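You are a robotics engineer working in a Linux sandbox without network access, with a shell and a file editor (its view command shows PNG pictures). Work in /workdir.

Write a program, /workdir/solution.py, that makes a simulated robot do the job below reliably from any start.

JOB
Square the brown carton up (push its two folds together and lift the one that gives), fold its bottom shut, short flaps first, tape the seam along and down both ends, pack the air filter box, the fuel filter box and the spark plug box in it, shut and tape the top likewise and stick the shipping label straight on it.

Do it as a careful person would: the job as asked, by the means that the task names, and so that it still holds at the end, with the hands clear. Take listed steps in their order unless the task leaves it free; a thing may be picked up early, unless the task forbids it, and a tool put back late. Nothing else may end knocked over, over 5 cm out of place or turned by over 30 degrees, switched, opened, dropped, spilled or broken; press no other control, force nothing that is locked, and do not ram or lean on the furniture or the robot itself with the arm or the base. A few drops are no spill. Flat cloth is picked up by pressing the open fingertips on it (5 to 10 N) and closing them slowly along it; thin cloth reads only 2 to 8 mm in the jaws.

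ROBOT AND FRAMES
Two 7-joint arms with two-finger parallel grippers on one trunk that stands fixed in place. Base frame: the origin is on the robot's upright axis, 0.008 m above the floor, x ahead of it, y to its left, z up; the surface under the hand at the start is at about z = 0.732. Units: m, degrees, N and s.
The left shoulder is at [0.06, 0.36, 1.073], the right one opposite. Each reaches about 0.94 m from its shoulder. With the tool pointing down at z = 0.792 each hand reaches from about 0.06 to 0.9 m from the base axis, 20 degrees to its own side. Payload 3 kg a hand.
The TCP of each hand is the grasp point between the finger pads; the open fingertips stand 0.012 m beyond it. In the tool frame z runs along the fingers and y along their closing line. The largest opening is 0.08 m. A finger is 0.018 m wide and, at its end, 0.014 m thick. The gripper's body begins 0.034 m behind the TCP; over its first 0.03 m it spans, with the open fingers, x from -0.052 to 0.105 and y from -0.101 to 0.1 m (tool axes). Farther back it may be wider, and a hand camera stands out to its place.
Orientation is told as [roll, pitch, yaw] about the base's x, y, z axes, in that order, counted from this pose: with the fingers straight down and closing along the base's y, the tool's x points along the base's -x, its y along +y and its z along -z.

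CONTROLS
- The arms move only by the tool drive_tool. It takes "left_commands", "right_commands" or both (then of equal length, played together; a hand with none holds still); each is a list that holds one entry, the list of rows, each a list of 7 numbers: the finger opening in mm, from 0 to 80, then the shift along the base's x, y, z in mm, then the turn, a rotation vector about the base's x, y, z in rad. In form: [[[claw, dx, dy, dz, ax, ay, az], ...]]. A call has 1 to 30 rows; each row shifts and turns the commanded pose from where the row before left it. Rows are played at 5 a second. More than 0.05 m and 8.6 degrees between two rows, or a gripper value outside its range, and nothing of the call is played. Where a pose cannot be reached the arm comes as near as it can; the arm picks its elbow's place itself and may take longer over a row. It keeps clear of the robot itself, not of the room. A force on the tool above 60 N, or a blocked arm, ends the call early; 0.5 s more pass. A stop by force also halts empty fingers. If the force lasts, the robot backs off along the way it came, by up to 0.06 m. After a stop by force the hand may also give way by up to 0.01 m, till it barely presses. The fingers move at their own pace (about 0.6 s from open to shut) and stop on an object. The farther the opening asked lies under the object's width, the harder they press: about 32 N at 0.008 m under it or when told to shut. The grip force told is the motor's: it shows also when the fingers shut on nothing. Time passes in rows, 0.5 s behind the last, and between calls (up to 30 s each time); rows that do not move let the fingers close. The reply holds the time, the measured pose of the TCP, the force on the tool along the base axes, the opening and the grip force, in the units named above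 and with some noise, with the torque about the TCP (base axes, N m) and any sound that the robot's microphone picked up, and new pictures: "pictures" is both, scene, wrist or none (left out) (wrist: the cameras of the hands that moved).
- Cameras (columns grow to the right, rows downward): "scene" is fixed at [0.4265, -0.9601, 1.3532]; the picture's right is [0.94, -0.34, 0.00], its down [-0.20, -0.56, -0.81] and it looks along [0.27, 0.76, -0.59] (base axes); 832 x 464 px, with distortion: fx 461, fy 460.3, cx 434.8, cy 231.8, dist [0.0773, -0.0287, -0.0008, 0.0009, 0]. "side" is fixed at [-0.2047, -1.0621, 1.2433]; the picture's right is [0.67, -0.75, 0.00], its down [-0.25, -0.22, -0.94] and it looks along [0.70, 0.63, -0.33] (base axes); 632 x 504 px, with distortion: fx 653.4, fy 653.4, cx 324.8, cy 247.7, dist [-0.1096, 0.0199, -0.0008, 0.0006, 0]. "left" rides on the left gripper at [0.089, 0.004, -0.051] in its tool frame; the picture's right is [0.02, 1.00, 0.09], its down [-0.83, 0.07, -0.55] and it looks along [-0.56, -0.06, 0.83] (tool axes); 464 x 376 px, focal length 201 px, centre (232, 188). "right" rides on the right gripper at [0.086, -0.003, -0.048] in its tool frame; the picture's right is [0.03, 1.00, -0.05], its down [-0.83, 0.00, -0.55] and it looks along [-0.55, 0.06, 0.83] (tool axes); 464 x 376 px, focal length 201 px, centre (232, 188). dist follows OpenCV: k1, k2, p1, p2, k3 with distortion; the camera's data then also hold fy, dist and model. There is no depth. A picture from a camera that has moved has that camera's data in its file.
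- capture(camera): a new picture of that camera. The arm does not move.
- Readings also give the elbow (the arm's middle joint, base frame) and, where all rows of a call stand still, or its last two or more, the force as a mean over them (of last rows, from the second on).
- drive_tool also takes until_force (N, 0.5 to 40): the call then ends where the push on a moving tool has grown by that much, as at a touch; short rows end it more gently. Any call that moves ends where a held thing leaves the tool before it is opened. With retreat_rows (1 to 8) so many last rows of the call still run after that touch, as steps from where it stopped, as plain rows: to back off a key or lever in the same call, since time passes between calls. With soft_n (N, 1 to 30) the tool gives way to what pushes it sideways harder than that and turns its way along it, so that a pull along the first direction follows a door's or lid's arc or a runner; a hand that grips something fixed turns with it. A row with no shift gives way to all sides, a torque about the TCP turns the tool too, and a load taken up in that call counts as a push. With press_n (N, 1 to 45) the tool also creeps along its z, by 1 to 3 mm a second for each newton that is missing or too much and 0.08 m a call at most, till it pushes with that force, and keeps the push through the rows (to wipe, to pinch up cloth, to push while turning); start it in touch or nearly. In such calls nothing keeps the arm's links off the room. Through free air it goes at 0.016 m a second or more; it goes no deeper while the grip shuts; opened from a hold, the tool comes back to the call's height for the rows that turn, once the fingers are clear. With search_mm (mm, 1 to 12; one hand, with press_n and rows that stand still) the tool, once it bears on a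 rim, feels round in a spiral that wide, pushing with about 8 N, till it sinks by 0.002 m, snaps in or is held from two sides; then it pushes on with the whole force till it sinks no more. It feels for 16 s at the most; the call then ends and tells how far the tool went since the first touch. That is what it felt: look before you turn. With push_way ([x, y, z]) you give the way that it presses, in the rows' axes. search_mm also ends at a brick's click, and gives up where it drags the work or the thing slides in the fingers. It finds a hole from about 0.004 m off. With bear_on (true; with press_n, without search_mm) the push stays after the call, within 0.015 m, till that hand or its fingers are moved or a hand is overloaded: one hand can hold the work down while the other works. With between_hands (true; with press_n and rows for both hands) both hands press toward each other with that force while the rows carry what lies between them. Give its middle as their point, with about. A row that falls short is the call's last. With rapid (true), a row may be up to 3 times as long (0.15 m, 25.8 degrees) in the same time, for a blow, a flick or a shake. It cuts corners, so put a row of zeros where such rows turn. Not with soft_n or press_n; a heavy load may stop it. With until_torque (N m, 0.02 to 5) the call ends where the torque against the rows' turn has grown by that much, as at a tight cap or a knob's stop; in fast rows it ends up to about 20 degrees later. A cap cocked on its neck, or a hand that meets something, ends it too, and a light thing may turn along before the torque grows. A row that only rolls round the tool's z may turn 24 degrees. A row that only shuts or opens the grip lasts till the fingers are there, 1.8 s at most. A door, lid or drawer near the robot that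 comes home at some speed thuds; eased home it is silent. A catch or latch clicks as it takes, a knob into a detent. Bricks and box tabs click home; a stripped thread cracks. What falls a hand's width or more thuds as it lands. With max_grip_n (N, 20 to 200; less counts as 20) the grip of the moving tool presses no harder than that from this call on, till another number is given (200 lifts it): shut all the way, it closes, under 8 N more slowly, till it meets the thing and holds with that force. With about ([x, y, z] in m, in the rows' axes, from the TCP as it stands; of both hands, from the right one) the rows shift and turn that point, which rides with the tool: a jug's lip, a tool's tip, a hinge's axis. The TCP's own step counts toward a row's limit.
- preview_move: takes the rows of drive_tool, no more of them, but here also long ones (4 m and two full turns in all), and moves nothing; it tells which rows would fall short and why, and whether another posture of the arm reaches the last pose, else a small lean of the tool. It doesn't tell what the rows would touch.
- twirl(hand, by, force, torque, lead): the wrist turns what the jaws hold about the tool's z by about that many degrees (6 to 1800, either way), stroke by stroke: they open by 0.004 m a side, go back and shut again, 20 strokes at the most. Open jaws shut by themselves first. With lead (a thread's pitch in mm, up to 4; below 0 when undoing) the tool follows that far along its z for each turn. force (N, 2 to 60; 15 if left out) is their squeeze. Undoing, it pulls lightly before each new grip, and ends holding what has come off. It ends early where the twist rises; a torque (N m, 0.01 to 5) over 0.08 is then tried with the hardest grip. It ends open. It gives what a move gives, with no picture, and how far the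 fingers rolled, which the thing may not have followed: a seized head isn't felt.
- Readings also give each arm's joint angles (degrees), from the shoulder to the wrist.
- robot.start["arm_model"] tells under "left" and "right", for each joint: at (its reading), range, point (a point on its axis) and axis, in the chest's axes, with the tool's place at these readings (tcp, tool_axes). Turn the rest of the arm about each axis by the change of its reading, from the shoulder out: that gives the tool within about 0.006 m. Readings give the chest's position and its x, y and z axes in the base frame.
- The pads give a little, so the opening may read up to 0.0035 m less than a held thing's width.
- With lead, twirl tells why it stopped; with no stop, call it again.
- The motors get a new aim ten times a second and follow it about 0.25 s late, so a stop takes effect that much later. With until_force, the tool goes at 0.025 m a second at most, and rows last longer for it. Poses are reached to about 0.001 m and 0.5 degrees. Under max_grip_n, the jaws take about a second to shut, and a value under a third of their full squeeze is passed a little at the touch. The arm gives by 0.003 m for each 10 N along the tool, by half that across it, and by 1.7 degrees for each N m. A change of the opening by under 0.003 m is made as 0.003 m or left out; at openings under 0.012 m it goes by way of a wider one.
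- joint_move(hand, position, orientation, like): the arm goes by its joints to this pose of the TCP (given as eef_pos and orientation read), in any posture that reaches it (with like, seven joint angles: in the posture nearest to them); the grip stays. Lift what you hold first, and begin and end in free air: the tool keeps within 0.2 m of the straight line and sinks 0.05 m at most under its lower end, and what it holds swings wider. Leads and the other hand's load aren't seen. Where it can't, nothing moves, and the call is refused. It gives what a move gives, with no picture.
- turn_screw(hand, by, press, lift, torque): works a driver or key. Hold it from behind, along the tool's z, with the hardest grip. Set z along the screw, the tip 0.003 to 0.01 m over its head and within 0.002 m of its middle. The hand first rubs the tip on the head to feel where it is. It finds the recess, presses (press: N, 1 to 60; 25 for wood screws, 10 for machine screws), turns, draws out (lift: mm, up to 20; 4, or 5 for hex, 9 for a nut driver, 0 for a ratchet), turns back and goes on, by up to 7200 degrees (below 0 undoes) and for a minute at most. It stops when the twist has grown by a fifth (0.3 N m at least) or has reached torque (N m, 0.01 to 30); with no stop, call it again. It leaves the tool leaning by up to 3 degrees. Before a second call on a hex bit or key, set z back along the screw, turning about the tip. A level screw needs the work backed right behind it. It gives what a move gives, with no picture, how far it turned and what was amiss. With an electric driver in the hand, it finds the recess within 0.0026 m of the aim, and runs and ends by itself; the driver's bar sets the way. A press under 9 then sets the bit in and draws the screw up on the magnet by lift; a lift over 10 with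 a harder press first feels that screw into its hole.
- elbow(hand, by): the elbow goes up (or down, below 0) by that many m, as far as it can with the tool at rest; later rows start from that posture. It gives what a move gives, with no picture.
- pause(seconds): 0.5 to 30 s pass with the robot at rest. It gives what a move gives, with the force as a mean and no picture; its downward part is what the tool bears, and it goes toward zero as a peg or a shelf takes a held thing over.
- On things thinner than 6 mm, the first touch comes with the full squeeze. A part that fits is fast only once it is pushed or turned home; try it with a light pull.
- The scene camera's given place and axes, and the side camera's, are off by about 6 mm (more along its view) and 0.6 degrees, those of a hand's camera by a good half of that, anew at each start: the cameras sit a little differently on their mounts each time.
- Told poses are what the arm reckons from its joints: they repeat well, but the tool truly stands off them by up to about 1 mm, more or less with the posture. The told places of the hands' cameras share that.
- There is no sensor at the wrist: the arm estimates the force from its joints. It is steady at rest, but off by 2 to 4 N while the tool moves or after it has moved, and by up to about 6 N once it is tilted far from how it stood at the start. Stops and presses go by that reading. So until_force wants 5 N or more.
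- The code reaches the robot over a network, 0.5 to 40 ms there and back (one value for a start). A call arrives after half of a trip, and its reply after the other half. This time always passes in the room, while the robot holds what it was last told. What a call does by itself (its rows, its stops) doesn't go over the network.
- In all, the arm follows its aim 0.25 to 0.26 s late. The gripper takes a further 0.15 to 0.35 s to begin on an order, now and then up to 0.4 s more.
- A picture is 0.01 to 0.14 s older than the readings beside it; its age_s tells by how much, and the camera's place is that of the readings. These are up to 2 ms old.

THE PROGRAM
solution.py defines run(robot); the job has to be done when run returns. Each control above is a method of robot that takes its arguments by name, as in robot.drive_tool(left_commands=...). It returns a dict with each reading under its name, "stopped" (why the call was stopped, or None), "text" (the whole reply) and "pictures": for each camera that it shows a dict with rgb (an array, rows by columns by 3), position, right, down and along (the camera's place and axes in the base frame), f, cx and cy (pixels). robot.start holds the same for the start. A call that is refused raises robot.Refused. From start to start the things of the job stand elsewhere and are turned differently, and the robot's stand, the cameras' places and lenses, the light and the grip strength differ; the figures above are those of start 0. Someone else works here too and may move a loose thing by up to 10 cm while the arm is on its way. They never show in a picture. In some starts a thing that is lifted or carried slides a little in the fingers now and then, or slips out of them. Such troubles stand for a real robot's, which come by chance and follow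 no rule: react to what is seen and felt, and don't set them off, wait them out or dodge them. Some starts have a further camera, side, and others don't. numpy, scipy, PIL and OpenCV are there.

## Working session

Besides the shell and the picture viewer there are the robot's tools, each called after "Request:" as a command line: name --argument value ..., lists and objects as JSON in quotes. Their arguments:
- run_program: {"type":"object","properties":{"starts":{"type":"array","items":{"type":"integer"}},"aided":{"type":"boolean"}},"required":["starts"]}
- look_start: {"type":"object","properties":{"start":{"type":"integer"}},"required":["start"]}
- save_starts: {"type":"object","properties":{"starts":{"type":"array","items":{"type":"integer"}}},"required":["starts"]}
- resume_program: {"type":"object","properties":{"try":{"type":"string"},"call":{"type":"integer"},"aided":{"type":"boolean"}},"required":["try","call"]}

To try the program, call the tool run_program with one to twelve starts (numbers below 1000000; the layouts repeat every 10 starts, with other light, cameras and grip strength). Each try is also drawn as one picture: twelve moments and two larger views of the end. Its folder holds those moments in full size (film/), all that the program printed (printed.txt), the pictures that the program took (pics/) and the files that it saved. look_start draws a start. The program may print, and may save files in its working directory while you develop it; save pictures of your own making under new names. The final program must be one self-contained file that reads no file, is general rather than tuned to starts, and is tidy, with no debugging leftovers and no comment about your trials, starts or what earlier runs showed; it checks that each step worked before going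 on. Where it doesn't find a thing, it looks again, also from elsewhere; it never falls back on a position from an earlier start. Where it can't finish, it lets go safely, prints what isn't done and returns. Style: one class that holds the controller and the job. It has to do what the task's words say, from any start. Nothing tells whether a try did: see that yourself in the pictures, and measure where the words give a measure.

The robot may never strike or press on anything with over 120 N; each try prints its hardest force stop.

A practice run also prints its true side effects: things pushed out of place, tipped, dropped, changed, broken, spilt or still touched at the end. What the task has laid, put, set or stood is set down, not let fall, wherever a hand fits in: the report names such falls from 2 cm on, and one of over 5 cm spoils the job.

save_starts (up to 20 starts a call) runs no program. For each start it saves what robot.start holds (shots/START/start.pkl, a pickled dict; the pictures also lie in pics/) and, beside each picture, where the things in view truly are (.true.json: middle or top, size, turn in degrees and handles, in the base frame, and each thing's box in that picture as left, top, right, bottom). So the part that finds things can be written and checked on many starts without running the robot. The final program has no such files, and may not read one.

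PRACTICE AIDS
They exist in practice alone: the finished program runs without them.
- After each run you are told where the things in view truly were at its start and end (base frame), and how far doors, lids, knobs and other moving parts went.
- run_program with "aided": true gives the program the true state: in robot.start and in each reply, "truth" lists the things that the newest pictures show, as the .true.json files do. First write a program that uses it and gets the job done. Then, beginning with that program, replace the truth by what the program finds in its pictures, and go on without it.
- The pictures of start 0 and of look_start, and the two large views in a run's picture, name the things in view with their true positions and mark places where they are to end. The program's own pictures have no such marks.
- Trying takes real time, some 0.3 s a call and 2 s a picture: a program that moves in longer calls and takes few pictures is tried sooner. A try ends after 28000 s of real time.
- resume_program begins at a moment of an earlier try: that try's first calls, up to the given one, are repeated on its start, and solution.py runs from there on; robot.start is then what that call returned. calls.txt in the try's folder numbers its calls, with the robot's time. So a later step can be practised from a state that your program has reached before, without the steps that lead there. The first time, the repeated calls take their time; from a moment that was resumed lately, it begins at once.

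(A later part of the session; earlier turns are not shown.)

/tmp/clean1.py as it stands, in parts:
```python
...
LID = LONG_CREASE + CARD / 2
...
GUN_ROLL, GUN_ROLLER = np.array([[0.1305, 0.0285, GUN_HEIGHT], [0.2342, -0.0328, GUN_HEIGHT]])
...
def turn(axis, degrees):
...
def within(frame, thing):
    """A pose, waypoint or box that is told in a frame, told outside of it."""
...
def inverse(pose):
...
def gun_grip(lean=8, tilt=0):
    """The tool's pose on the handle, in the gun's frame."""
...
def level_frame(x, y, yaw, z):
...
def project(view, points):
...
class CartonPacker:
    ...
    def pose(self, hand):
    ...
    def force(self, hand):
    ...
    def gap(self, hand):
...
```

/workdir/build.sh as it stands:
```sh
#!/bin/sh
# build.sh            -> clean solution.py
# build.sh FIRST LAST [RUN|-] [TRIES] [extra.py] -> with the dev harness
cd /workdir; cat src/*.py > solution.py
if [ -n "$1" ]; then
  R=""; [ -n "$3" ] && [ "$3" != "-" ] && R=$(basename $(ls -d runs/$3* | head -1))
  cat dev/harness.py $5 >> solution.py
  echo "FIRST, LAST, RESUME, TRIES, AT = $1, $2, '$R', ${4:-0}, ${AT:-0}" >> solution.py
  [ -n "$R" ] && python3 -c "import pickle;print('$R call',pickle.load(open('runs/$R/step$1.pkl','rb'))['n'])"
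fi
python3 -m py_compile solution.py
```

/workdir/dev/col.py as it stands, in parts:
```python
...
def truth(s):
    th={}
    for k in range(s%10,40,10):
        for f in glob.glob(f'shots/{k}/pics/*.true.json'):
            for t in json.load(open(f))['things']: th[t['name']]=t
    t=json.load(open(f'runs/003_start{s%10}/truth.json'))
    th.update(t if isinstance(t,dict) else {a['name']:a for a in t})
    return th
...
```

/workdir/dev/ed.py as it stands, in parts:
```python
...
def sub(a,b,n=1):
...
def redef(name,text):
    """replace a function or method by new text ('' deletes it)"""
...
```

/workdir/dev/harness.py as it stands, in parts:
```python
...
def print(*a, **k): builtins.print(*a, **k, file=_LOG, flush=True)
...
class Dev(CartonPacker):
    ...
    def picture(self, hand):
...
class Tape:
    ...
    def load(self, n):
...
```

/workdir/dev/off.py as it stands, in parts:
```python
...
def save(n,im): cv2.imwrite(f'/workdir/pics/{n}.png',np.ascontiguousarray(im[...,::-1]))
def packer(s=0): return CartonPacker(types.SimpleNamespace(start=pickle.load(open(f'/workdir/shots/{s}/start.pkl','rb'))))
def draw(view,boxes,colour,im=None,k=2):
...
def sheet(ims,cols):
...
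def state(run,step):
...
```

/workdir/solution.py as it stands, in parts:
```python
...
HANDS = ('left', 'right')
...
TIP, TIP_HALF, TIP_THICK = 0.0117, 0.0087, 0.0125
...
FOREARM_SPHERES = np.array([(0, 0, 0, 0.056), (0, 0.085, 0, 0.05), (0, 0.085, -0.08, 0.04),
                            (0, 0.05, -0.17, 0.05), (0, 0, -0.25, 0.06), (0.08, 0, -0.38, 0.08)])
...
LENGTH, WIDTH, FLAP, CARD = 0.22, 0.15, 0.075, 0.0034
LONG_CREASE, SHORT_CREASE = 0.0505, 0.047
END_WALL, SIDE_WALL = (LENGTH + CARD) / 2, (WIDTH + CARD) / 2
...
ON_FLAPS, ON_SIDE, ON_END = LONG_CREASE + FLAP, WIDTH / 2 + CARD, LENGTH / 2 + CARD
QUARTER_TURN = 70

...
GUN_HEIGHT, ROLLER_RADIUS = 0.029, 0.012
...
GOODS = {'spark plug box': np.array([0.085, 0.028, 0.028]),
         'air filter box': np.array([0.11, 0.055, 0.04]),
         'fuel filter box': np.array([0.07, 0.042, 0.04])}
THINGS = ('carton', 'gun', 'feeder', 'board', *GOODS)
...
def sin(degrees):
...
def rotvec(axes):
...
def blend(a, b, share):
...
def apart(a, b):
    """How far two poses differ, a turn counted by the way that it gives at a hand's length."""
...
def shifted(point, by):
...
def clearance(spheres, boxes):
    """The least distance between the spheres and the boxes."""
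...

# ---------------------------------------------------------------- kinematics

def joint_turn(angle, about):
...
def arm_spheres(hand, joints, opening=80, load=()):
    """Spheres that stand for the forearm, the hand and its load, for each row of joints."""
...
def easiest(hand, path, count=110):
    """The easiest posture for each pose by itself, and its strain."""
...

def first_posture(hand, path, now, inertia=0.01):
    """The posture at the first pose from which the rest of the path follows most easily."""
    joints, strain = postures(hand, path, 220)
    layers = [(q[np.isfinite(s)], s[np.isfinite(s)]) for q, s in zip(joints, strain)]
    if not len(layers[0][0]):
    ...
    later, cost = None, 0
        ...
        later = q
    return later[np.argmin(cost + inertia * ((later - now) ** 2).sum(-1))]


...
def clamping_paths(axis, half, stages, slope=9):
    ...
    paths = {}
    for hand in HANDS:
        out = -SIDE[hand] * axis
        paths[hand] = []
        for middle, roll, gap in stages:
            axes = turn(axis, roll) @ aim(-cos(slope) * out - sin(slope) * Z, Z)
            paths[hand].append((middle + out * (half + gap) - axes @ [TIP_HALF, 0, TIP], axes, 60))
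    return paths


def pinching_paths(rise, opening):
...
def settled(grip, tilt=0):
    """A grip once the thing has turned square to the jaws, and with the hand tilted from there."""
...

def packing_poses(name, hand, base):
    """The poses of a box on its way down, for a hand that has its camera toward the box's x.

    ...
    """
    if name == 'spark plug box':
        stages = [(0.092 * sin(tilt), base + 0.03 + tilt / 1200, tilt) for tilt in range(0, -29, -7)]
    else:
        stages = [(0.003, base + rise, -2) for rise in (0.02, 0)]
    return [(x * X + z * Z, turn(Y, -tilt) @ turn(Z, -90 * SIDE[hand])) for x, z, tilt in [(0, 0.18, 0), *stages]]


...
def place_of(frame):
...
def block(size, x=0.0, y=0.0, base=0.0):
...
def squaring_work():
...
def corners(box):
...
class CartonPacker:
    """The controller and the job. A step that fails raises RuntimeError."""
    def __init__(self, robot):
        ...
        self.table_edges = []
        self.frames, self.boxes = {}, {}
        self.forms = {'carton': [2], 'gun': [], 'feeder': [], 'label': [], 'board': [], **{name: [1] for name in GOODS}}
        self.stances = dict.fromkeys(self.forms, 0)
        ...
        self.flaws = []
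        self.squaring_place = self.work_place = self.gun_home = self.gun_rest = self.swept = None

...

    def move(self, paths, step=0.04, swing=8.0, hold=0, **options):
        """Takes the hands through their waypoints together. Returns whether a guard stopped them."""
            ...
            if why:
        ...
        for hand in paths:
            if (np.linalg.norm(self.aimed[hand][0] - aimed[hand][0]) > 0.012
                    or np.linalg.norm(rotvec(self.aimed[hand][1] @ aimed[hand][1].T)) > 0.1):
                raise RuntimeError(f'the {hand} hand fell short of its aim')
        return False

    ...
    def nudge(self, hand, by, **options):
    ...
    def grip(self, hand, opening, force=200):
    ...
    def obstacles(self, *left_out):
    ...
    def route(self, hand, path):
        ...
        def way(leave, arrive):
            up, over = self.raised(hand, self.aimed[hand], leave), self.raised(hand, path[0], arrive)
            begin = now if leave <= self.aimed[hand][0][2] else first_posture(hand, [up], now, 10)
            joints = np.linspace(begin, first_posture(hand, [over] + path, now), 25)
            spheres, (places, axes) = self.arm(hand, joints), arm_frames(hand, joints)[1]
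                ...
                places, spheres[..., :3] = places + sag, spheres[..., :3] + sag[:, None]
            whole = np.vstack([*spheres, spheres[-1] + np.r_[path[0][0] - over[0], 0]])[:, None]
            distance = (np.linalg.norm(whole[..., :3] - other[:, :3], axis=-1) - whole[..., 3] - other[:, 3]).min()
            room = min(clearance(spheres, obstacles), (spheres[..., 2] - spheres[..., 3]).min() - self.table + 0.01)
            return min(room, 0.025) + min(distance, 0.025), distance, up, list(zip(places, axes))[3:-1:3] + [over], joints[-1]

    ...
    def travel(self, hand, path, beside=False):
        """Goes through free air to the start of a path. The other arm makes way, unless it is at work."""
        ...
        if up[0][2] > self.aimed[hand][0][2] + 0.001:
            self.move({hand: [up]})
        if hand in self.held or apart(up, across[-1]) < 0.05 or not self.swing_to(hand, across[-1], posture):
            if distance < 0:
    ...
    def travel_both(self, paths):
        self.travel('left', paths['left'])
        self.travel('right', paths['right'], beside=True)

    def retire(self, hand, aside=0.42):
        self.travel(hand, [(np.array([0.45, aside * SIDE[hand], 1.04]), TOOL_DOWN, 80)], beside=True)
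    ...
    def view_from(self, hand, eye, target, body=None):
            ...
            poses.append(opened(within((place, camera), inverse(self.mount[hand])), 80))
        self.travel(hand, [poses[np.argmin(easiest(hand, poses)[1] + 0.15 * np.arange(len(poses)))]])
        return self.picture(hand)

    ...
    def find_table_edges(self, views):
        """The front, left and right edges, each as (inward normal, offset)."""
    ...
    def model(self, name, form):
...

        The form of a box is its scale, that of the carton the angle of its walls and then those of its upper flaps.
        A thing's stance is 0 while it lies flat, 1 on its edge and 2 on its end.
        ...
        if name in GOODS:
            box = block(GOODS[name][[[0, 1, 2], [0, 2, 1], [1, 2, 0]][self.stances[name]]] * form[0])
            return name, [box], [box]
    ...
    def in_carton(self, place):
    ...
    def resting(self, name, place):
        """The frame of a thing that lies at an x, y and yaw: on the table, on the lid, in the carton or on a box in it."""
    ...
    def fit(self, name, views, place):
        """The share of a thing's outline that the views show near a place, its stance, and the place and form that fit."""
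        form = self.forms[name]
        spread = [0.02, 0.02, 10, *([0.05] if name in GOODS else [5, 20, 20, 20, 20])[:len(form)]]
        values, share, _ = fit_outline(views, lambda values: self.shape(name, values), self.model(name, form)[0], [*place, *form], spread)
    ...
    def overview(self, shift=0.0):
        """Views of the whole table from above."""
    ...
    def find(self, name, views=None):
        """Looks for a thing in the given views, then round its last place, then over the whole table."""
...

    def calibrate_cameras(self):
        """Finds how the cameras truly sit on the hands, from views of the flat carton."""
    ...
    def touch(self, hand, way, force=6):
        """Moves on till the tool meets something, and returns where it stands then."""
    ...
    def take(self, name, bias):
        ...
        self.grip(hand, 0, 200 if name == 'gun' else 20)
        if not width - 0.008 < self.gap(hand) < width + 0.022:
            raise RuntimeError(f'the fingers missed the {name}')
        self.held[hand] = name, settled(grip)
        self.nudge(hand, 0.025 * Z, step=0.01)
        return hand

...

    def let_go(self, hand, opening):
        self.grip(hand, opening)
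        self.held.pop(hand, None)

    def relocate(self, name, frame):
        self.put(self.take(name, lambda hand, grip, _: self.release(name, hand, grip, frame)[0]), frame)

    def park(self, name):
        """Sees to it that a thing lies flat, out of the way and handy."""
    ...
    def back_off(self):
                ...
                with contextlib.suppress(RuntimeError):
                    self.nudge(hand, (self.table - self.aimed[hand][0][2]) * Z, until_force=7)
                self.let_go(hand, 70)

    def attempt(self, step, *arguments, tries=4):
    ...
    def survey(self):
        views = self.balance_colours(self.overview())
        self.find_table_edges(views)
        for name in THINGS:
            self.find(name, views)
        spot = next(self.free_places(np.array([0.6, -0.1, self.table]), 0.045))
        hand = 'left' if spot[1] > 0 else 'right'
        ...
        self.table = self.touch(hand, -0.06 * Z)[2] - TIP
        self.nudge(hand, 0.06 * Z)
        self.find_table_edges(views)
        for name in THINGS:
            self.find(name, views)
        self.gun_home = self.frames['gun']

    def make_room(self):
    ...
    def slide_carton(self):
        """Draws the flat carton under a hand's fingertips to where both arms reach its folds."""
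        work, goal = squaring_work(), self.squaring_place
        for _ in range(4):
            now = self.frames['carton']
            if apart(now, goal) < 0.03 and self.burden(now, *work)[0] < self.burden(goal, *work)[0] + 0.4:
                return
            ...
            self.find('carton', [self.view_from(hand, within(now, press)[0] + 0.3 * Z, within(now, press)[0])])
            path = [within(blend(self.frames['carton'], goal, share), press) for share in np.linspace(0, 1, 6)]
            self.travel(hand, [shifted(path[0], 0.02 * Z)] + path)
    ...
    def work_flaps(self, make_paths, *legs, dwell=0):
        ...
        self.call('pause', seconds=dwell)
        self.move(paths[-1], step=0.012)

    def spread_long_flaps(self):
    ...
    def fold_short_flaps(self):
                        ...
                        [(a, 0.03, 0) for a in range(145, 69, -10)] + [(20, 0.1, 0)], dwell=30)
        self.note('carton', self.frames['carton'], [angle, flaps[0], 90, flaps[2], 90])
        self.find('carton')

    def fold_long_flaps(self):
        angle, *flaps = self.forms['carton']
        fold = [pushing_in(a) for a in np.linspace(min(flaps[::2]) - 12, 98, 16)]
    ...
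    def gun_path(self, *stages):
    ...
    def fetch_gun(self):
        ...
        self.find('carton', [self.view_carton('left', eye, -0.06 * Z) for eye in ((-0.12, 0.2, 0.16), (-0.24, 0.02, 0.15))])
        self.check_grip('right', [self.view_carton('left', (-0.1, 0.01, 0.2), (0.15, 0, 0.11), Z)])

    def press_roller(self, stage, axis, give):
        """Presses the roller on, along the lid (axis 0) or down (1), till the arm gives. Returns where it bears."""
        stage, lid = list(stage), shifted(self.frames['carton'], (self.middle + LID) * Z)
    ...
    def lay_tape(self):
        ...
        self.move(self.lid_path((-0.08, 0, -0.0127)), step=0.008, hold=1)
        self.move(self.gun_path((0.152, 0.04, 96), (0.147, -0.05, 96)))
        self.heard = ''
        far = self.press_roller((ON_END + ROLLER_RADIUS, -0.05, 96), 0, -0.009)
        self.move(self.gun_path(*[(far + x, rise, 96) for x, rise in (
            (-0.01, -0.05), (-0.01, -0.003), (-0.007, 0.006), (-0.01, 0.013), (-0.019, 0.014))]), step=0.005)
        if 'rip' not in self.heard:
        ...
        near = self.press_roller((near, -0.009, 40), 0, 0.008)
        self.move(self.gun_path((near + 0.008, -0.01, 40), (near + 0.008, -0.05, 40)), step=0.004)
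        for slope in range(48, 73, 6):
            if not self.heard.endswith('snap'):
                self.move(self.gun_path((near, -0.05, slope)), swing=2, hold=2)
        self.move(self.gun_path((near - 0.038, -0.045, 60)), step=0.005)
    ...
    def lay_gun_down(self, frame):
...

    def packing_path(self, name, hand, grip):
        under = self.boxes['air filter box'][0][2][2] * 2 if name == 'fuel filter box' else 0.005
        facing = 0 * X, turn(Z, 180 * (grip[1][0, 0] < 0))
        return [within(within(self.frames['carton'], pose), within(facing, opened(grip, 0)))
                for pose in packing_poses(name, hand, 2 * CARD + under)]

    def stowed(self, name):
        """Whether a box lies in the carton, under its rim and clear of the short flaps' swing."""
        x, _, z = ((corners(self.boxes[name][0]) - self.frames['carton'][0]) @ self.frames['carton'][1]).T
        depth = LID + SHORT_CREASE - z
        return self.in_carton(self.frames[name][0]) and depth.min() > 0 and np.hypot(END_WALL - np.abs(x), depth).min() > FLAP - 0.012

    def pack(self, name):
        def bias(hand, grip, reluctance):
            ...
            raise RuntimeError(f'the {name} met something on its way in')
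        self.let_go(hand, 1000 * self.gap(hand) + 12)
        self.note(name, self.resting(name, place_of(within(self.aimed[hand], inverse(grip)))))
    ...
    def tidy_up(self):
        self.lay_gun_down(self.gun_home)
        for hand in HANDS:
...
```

```bash
cd /workdir && tail -n +6 runs/075*/log.txt | cut -c1-200
```

```text
[116. -50.] [124.8  -1.7 -52.9] [ 3.6 -0.2 -3.9] heard: rip, snap, rip
[114. -50.] [124.5  -1.4 -53. ] [ 4.6 -0.3 -3.9] 
   [430] drive_tool F22  ['heard: snap, rip']
[114. -45.] [124.5  -1.8 -47.3] [ 3.3 -1.  -4.6] heard: snap, rip
[114. -40.] [124.6  -2.2 -42.6] [ 3.3 -0.7 -5.7] 
[114. -35.] [124.4  -1.5 -37.8] [ 3.6 -0.2 -5.9] heard: rip
[114. -20.] [124.4  -1.7 -21.9] [ 3.2 -1.4 -5. ] 
[114. -22.] [124.5  -1.8 -24.2] [ 3.4 -0.3 -3.1] 
[114. -24.] [124.2  -1.5 -25.4] [ 2.9 -0.8 -2.5] 
[114. -27.] [124.2  -1.1 -29.1] [ 3.9 -0.6 -3. ] 
[114. -30.] [124.2  -1.7 -32. ] [ 4.  -1.1 -1.7] 
[114. -35.] [124.3  -1.7 -37.3] [ 4.3 -0.8 -2.7] 
[114. -40.] [124.1  -1.6 -42.1] [ 4.5 -1.  -2.7] heard: rip
[114. -50.] [124.1  -1.4 -52.2] [ 4.3 -0.6 -1.5] 
   [441] drive_tool F21  ['heard: snap, rip']
[114. -60.] [124.4  -1.8 -61.8] [ 3.4 -1.5 -1.5] heard: snap, rip
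[114. -55.] [124.2  -2.  -57.5] [ 4.3 -1.2 -3.9] 
[114. -50.] [124.2  -1.8 -53.1] [ 4.  -0.7 -5.2] 
   [444] drive_tool F22  ['heard: snap, rip']
[114. -40.] [124.1  -2.2 -42.6] [ 3.7 -1.6 -5.2] heard: snap, rip
[114. -20.] [123.9  -1.4 -22.6] [ 3.9 -2.5 -5.6] 
[122. -20.] [123.9  -0.6 -21.8] [-1.3 -2.5 -4.5] 
[126. -20.] [125.   -0.6 -21.8] [-3.1 -1.5 -4.2] 
[130. -20.] [129.6  -0.2 -21.1] [-2.3 -1.9 -4.2] 
[135. -20.] [134.4  -0.5 -21.2] [-2.9 -1.3 -5.3] 
[145. -20.] [144.3  -0.5 -21.5] [-2.9 -1.4 -4.9] 
   [451] peek  
```

```bash
cd /workdir; cat > dev/rl.py <<'E'
# rl.py RUN STEP a b : roller track from replies (uses state after the step for the carton, and the logged grip)
exec(open('/workdir/dev/off.py').read())
import re
run,step,a,b=sys.argv[1],*map(int,sys.argv[2:5]); j=state(run,step); log=open(j.dir+'/log.txt').read().split('\n')
for l in log:
    m=re.match(r'  \[(\d+)\] (grip|carton) v\[.*?\] \[.*?\] \[(.*?)\] (\S*)',l)
    if m and int(m[1])<a:
        v=np.array(m[3].split(),float)
        if m[2]=='grip': g=gun_grip(); grip=g[0]+v/1000,turn(Y,float(m[4]))@g[1]
        else: F=level_frame(*v,j.table+j.middle+LID)
f=open(j.dir+'/replies.pkl','rb')
while True:
    n,c,r=pickle.load(f)
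    if n>b: break
    if n>=a and c=='drive_tool':
        j.reading=r; gun=within(inverse(F),within(j.pose('right'),inverse(grip)))
        print(n,((gun[0]+gun[1]@GUN_ROLLER)*1000).round(1),round(np.degrees(np.arctan2(-gun[1][2,0],gun[1][0,0]))),(j.force('right')@F[1]).round(),(j.force('left')@F[1]).round(),round(j.gap('right')*1000,1),*[l for l in r['text'].splitlines() if 'heard' in l])
E
python3 dev/rl.py 064_start23 17 428 443;python3 dev/rl.py 064_start25 9 275 289; python3 - <<'E'
from PIL import Image
import glob
print(glob.glob('/workdir/pics/*leaf*'),glob.glob('/workdir/pics/*board*'))
E
./mont.py a 1 3 runs/064_start23/film/11_1204s.png:440,60,720,330
```

```text
428 [126.8  -0.5 -52.4] 94 [ 5.  0. -4.] [-5. -2. 20.] 22.0 heard: rip, snap, rip
429 [107.3  -0.2  13. ] 96 [-1. -1. -4.] [-5. -1. 19.] 22.0 heard: snap, rip, rip
430 [101.6   0.2  12.1] 96 [-0. -1.  5.] [-4. -2. 19.] 22.0 heard: rip
431 [16.5  0.3 12.1] 96 [-0. -1.  5.] [-4. -2. 19.] 22.0 heard: rip, rip, rip
432 [16.   0.1 12.1] 97 [-1. -2.  6.] [ 0. -1.  2.] 22.0
433 [-46.7   0.8  12.1] 38 [-1. -1.  4.] [ 0. -0.  2.] 22.0 heard: rip, rip, rip
435 [-46.7   0.7  12. ] 38 [-1. -0.  5.] [ 0. -2.  1.] 22.0
436 [-46.8   0.9  11.9] 38 [-1. -0.  4.] [-5. -1. 15.] 22.0
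437 [-134.3   -0.1   -6.9] 40 [-2. -1. -4.] [-6. -1. 16.] 22.0 heard: rip, rip
438 [-124.4    1.1  -15.1] 42 [-11.  -1.  -3.] [-1. -2. 14.] 22.0 heard: rip
439 [-123.7    0.9  -55.5] 42 [-7. -1. -3.] [-1. -2. 14.] 22.0 heard: rip, snap, rip
440 [-123.9    0.7  -50.2] 48 [-4. -2. -5.] [-1. -2. 14.] 22.0
441 [-126.4    0.4  -51.3] 54 [-6. -3. -3.] [-1. -2. 14.] 22.0 heard: snap
442 [-161.    -0.2  -45.5] 60 [-1. -1. -6.] [-2. -2. 15.] 22.0
443 [-160.6   -0.2  -45.7] 60 [-2. -1. -6.] [ 1. -2. -0.] 22.0
275 [124.9  -0.3 -51.9] 94 [ 5. -2. -2.] [-6.  1. 25.] 21.8
276 [104.8   0.6  14.1] 96 [-0. -3.  0.] [-5.  0. 25.] 21.8 heard: rip, rip, rip
277 [98.6  0.2 14.4] 97 [ 2. -1. 12.] [-4.  0. 24.] 21.8
278 [15.   0.5 14.3] 97 [ 1. -2.  8.] [-4.  0. 24.] 21.8 heard: rip, rip
279 [14.6  1.2 14.3] 97 [ 0. -2.  7.] [ 1.  0. -0.] 21.8
280 [-47.6   1.   12.6] 38 [ 0. -4.  5.] [ 0.  1. -0.] 21.8 heard: rip, rip, rip, rip
282 [-47.6   1.8  12.7] 38 [-2. -2.  4.] [ 0. -1. -4.] 21.8
283 [-48.1   1.8  12.8] 38 [-1. -2.  4.] [-6. -1. 20.] 21.8
284 [-134.3    1.9   -5.2] 40 [-2. -2. -0.] [-6. -1. 20.] 21.8 heard: rip, rip
285 [-124.5    2.7  -14.7] 42 [-8. -2. -3.] [ 0. -3. 18.] 22.2 heard: rip
286 [-122.3    3.3  -54.3] 42 [-8. -3. -3.] [ 0. -3. 19.] 22.2 heard: rip, rip
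287 [-123.1    2.2  -50.8] 48 [-2. -4. -4.] [-0. -3. 19.] 22.2 heard: snap
288 [-161.     1.7  -45.2] 60 [-2. -3. -2.] [ 0. -3. 19.] 22.2
289 [-161.4    2.   -45.6] 60 [-3. -3. -3.] [-0. -1.  0.] 22.2
[] []
(840, 810)
```

View /workdir/pics/a.png

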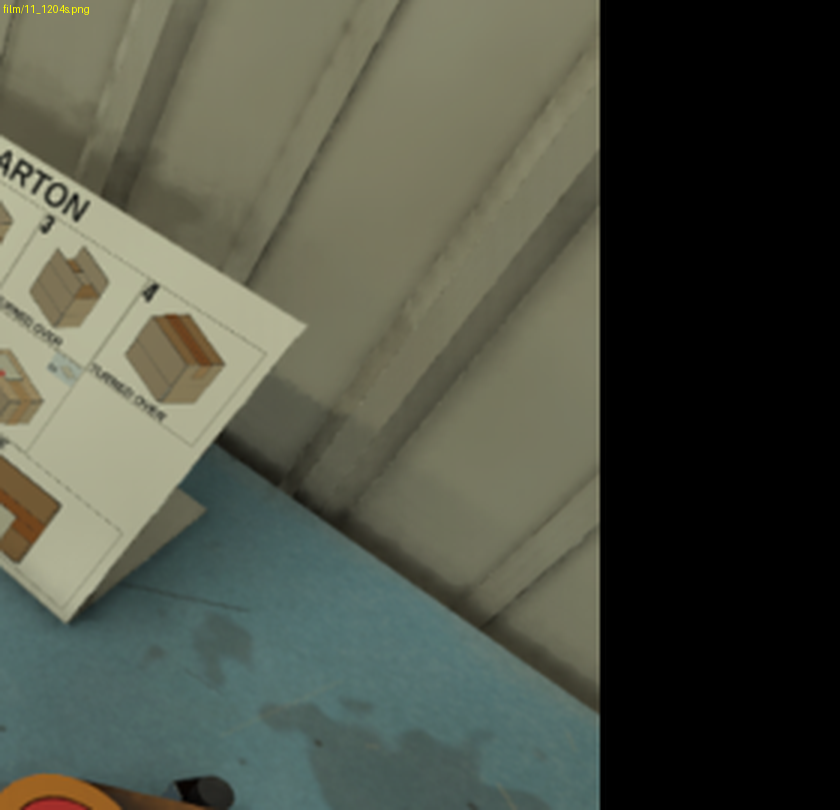

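```bash
cd /workdir && python3 - <<'E'
exec(open('/workdir/dev/off.py').read())
best=[]
for d in sorted(glob.glob('shots/*')):
    st=pickle.load(open(d+'/start.pkl','rb'))
    for cam in ('scene','side'):
        for f in glob.glob(d+f'/pics/*{cam}.true.json'):
            t=json.load(open(f)); t=t if isinstance(t,list) else t.get('things',t)
            for e in t:
                if e['name']=='leaflet':
                    b=[v for k,v in e.items() if 'box' in k or 'px' in k or 'pic' in k][0]; best.append(((b[2]-b[0])*(b[3]-b[1]),f,b))
best.sort(reverse=True); print(best[:4])
import subprocess
subprocess.run(['./mont.py','a','2','2']+[f.replace('.true.json','.png')+':'+','.join(str(int(x)) for x in b) for _,f,b in best[:2]])
E
```

```text
[]Traceback (most recent call last):
  File "/workdir/./mont.py", line 16, in <module>
    W=max(i.size[0] for i in ims);H=max(i.size[1] for i in ims)
ValueError: max() iterable argument is empty
```

View /workdir/pics/a.png

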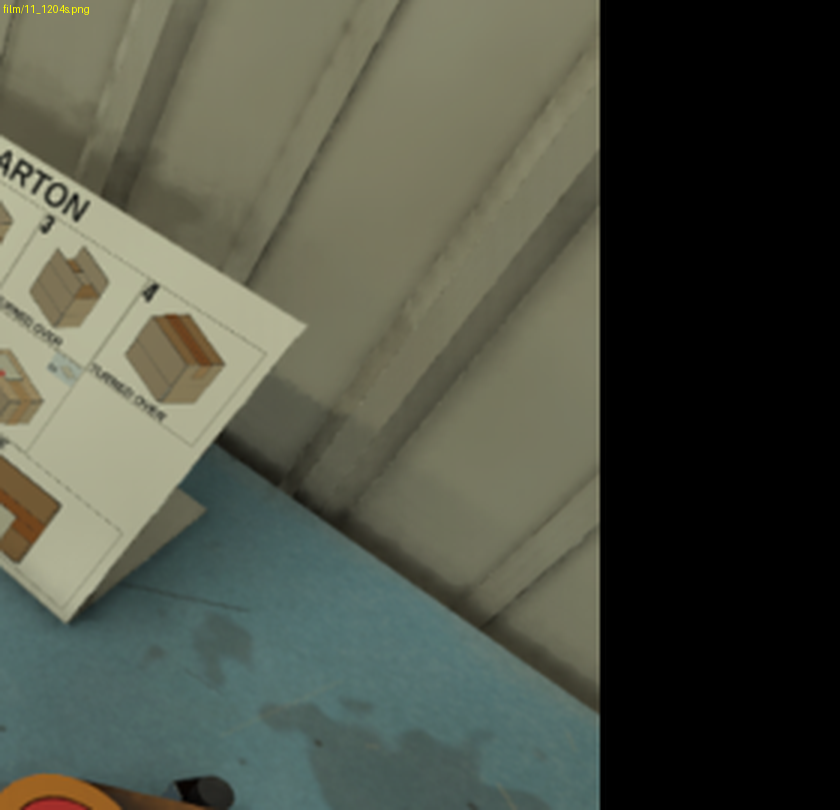

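```bash
cd /workdir && python3 - <<'E'
exec(open('/workdir/dev/off.py').read())
best=[]
for run in ('064_start20','064_start23','064_start25'):
    j=state(run,1); c,A,h=j.boxes['board'][0]
    G=c+np.linspace(1,-1,480)[:,None,None]*A[:,2]*h[2]+np.linspace(1,-1,630)[None,:,None]*A[:,1]*h[1]
    for f in glob.glob(j.dir+'/v*.pkl'):
        v=pickle.load(open(f,'rb')); p=project(v,G[::40,::40]); ok=((p>0)&(p<[464,376])).all(-1)
        a=np.abs(np.cross(np.diff(p,axis=0)[:,1:],np.diff(p,axis=1)[1:]))*ok[1:,1:]; best.append((np.sqrt(a).sum(),f,G))
best.sort(key=lambda b:-b[0]); ims=[]
for _,f,G in best[:2]:
    v=pickle.load(open(f,'rb')); print(f); ims.append(cv2.remap(v['rgb'],project(v,G).astype(np.float32),None,cv2.INTER_CUBIC))
save('a',sheet(ims,2))
E
```

```text
/workdir/runs/064_start20/v2.pkl
/workdir/runs/064_start20/v8.pkl<stdin>:8: DeprecationWarning: Arrays of 2-dimensional vectors are deprecated. Use arrays of 3-dimensional vectors instead. (deprecated in NumPy 2.0)
```

View /workdir/pics/a.png

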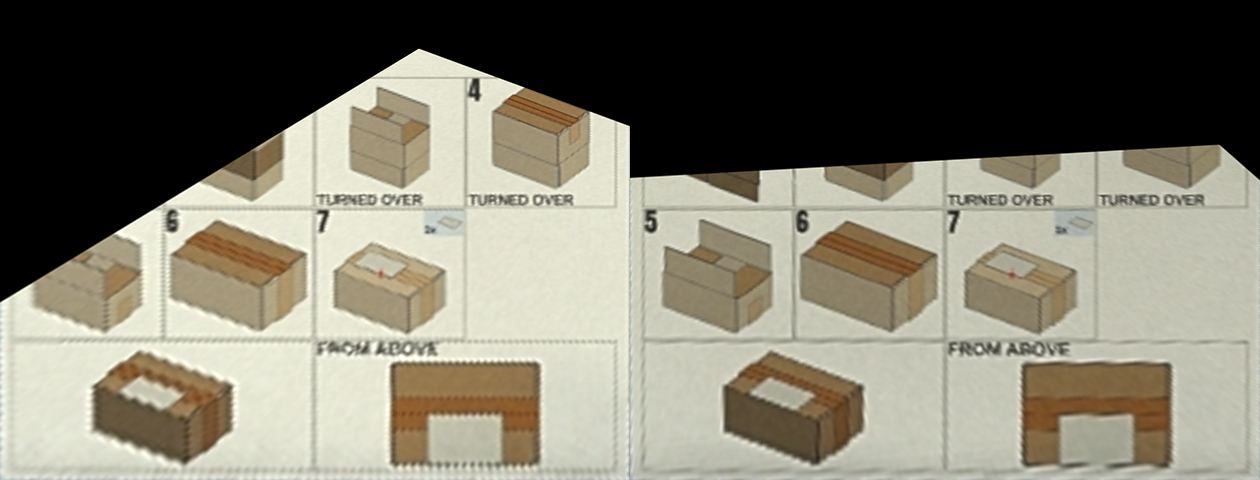

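```bash
cd /workdir && cp -r src /tmp/src_075 && python3 - <<'E'
exec(open('dev/ed.py').read())
# slack
sub("def move(self, paths, step=0.04, swing=8.0, hold=0, **options):","def move(self, paths, step=0.04, swing=8.0, hold=0, slack=0.014, **options):")
sub("""            if (np.linalg.norm(self.aimed[hand][0] - aimed[hand][0]) > 0.012
                    or np.linalg.norm(rotvec(self.aimed[hand][1] @ aimed[hand][1].T)) > 0.1):
""","""            if apart(self.aimed[hand], aimed[hand]) > slack:
""")
sub("            self.move({hand: [up]})\n","            self.move({hand: [up]}, slack=0.06)\n")
sub("        self.move(paths[-1], step=0.012)\n","        self.move(paths[-1], step=0.012, slack=0.03)\n")
# arm-arm
sub('''# ---------------------------------------------------------------- kinematics
''','''def separation(spheres, others):
    """The least distance from each set of spheres to some other spheres."""
    spheres = spheres[..., None, :]
    return (np.linalg.norm(spheres[..., :3] - others[:, :3], axis=-1) - spheres[..., 3] - others[:, 3]).min((-1, -2))


# ---------------------------------------------------------------- kinematics
''')
sub('''def first_posture(hand, path, now, inertia=0.01):
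    """The posture at the first pose from which the rest of the path follows most easily."""''','''def first_posture(hand, path, now, other_arm, inertia=0.01):
    """The posture at the first pose that keeps off the other arm and from which the rest of the path follows easily."""''')
sub("""    return later[np.argmin(cost + inertia * ((later - now) ** 2).sum(-1))]""","""    near = np.maximum(0.12 - separation(arm_spheres(hand, later)[:, :len(FOREARM_SPHERES)], other_arm), 0)
    return later[np.argmin(cost + (near / 0.1) ** 2 + inertia * ((later - now) ** 2).sum(-1))]""")
sub("first_posture(hand, [up], now, 10)","first_posture(hand, [up], now, other, 10)")
sub("first_posture(hand, [over] + path, now)","first_posture(hand, [over] + path, now, other)")
sub("""            whole = np.vstack([*spheres, spheres[-1] + np.r_[path[0][0] - over[0], 0]])[:, None]
            distance = (np.linalg.norm(whole[..., :3] - other[:, :3], axis=-1) - whole[..., 3] - other[:, 3]).min()
""","""            distance = separation(np.vstack([*spheres, spheres[-1] + np.r_[path[0][0] - over[0], 0]]), other)
""")
# views keep clear of things
sub("""        self.travel(hand, [poses[np.argmin(easiest(hand, poses)[1] + 0.15 * np.arange(len(poses)))]])
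""","""        joints, strain = easiest(hand, poses)
        tight = np.array([max(0.02 - clearance(spheres, self.obstacles()), 0) for spheres in arm_spheres(hand, joints)])
        self.travel(hand, [poses[np.argmin(strain + (tight / 0.01) ** 2 + 0.15 * np.arange(len(poses)))]])
""")
# calibrate first
sub("""        self.nudge(hand, 0.06 * Z)
        self.find_table_edges(views)
        for name in THINGS:
            self.find(name, views)
        self.gun_home = self.frames['gun']
""","""        self.nudge(hand, 0.06 * Z)
        self.find('carton', views)
        self.calibrate_cameras()
        self.find_all(self.overview())
""")
sub("""        self.find_table_edges(views)
        for name in THINGS:
            self.find(name, views)
""","""        self.find_all(views)
""")
sub("""    def calibrate_cameras(self):""","""    def find_all(self, views):
        self.find_table_edges(views)
        for name in THINGS:
            self.find(name, views)

    def confirm_carton(self):
        \"\"\"Checks from where the hands stand that the carton has not been moved while they were on their way.\"\"\"
        share, _, values = self.fit('carton', [self.picture(hand) for hand in HANDS], place_of(self.frames['carton']))
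        if share < 0.3 or apart(self.resting('carton', values[:3]), self.frames['carton']) > 0.015:
            self.find('carton')
            raise RuntimeError('the carton is not where it was')

    def calibrate_cameras(self):""")
sub("""        self.travel('right', paths['right'], beside=True)
""","""        self.travel('right', paths['right'], beside=True)
        self.confirm_carton()
""")
sub("""        for hand in HANDS:
            start = shifted(paths[hand][0], 0.008 * outward[hand])
            self.travel(hand, [shifted(start, 0.008 * Z)] + paths[hand], beside=hand == 'right')
            if hand == 'left' or angle < 6:
                lowest = min((start[1] @ [x, 0, TIP])[2] for x in (-TIP_HALF, TIP_HALF))
                error = self.touch(hand, -0.025 * Z)[2] + lowest - self.table
                paths[hand] = [shifted(point, error * Z) for point in paths[hand]]
                self.nudge(hand, 0.005 * Z)
""","""        self.travel_both({hand: [shifted(path[0], 0.008 * outward[hand] + 0.06 * Z)] + path for hand, path in paths.items()})
        self.move({hand: [shifted(path[0], 0.008 * outward[hand] + 0.008 * Z)] for hand, path in paths.items()})
        for hand in HANDS if angle < 6 else ['left']:
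            lowest = min((self.aimed[hand][1] @ [x, 0, TIP])[2] for x in (-TIP_HALF, TIP_HALF))
            error = self.touch(hand, -0.025 * Z)[2] + lowest - self.table
            paths[hand] = [shifted(point, error * Z) for point in paths[hand]]
            self.nudge(hand, 0.005 * Z)
""")
sub("""        self.held[hand] = name, settled(grip)
""","""        self.held[hand] = name, settled(grip)
        self.homes.setdefault(name, self.frames[name])
""")
sub("self.frames, self.boxes = {}, {}","self.frames, self.boxes, self.homes = {}, {}, {}")
sub("self.work_place = self.gun_home = self.gun_rest","self.work_place = self.gun_rest")
sub("self.lay_gun_down(self.gun_home)","self.lay_gun_down(self.homes['gun'])")
sub("""        work, goal = squaring_work(), self.squaring_place
        for _ in range(4):
            now = self.frames['carton']
""","""        work = squaring_work()
        for _ in range(5):
            now, goal = self.frames['carton'], self.squaring_place
""")
sub("""            path = [within(blend(self.frames['carton'], goal, share), press)""","""            if apart(now, self.frames['carton']) > 0.03:
                self.make_room()
                continue
            path = [within(blend(self.frames['carton'], goal, share), press)""")
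# squashed boxes
sub("**{name: [1] for name in GOODS}","**{name: [1, 0] for name in GOODS}")
sub("The form of a box is its scale, that of the carton the angle of its walls and then those of its upper flaps.","The form of a box is its scale and how far it is dented, that of the carton the angle of its walls and its upper flaps.")
sub("box = block(GOODS[name][[[0, 1, 2], [0, 2, 1], [1, 2, 0]][self.stances[name]]] * form[0])","box = block((GOODS[name] * form[0] - form[1] * Y)[[[0, 1, 2], [0, 2, 1], [1, 2, 0]][self.stances[name]]])")
sub("([0.05] if name in GOODS","([0.05, 0.0003] if name in GOODS")
sub("if not width - 0.008 < self.gap(hand) < width + 0.022:","if not 0.6 * width < self.gap(hand) < width + 0.022:")
redef('let_go','''    def let_go(self, hand, opening):
        """A box that has given way in the grip springs back by half."""
        name, _ = self.held.pop(hand)
        if name in GOODS and not self.stances[name]:
            scale, dent = self.forms[name]
            self.forms[name] = np.array([scale, max(dent, (GOODS[name][1] * scale - self.gap(hand) - 0.002) / 2)])
        self.grip(hand, opening)
''')
sub("self.let_go(hand, 1000 * self.gap(hand) + 12)","self.let_go(hand, 2000 * self.boxes[name][0][2][1] + 11)")
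sub("""                    self.nudge(hand, (self.table - self.aimed[hand][0][2]) * Z, until_force=7)
                self.let_go(hand, 70)""","""                    self.nudge(hand, (self.table - self.aimed[hand][0][2]) * Z, until_force=7)
            if hand in self.held:
                self.let_go(hand, 70)""")
# packing
sub("def packing_poses(name, hand, base):","def packing_poses(name, hand, base, beside):")
sub("(0.092 * sin(tilt), base","(0.103 * sin(tilt), base")
sub("stages = [(0.003, base + rise, -2) for rise in (0.02, 0)]","stages = [(np.clip(beside, 0.003, 0.012), base + rise, -2) for rise in (0.04, 0)]")
sub("""        facing = 0 * X, turn(Z, 180 * (grip[1][0, 0] < 0))
""","""        beside = self.in_carton_frame('spark plug box')[:, 0].max() + self.boxes[name][0][2][1] + 0.003
        facing = 0 * X, turn(Z, 180 * (grip[1][0, 0] < 0))
""")
sub("packing_poses(name, hand, 2 * CARD + under)","packing_poses(name, hand, 2 * CARD + under, beside)")
sub("""    def packing_path(self, name, hand, grip):""","""    def in_carton_frame(self, name):
        return (corners(self.boxes[name][0]) - self.frames['carton'][0]) @ self.frames['carton'][1]

    def packing_path(self, name, hand, grip):""")
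redef('stowed','''    def stowed(self, name):
        """Whether a box lies in the carton, under its rim, clear of the short flaps' swing and of the next box's place."""
        x, _, z = self.in_carton_frame(name).T
        depth = LID + SHORT_CREASE - z
        return (self.in_carton(self.frames[name][0]) and depth.min() > 0 and np.hypot(END_WALL - np.abs(x), depth).min() > FLAP - 0.012
                and (name != 'spark plug box' or x.max() < -0.019))
''')
# tape ends
sub("self.move(self.gun_path((0.152, 0.04, 96), (0.147, -0.05, 96)))","self.move(self.gun_path((0.152, 0.04, 96), (0.147, -TAPE_END, 96)))")
sub("(ON_END + ROLLER_RADIUS, -0.05, 96)","(ON_END + ROLLER_RADIUS, -TAPE_END, 96)")
sub("(-0.01, -0.05), (-0.01, -0.003)","(-0.01, -TAPE_END), (-0.01, -0.003)")
sub("(near + 0.008, -0.05, 40)","(near + 0.008, -TAPE_END, 40)")
sub("(near, -0.05, slope)","(near, -TAPE_END - 0.002, slope)")
sub("QUARTER_TURN = 70","TAPE_END, QUARTER_TURN = 0.044, 70")
sub("""(0.15, 0, 0.11), Z)])
""","""(0.15, 0, 0.11), Z)])
        if apart(self.held['right'][1], gun_grip()) > 0.015:
            raise RuntimeError('the gun has slid in the fingers')
""")
sub("""[angle, flaps[0], 90, flaps[2], 90])
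        self.find('carton')
""","""[angle, flaps[0], 90, flaps[2], 90])
        self.find('carton')
        if min(self.forms['carton'][2::2]) < 78:
            raise RuntimeError('a short flap has not stayed down')
""")
E
cat >> dev/harness.py <<'E'
def confirm_carton(self):
    V = [self.picture(hand) for hand in HANDS]; share, _, values = self.fit('carton', V, place_of(self.frames['carton']))
    print(f"  [{self.n}] confirm {share:.2f} {apart(self.resting('carton', values[:3]), self.frames['carton']) * 1000:.0f}")
Dev.confirm_carton = confirm_carton
def let_go(self, hand, opening):
    n = self.held[hand][0]
    if n in GOODS: print(f"  [{self.n}] release {n[:3]} {GOODS[n][1] * self.forms[n][0] * 1000:.1f} gap {self.gap(hand) * 1000:.1f} F {self.reading[hand + '_grasp_force']:.0f}")
    CartonPacker.let_go(self, hand, opening)
Dev.let_go = let_go
def patch(self):
    if 'homes' not in self.__dict__:
        self.homes = {'gun': self.gun_home}
        for n in GOODS: self.forms[n] = np.r_[self.forms[n], 0]
Dev.patch = patch
E
sed -i 's/w.get(.forms.,{}).get(n))/np.r_[w["forms"][n],0] if n in GOODS and "forms" in w else w.get("forms",{}).get(n))/' dev/p1.py; ./build.sh 0 22 - 3; python3 -m pyflakes solution.py 2>/dev/null | head
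```

```text
(no output)
```

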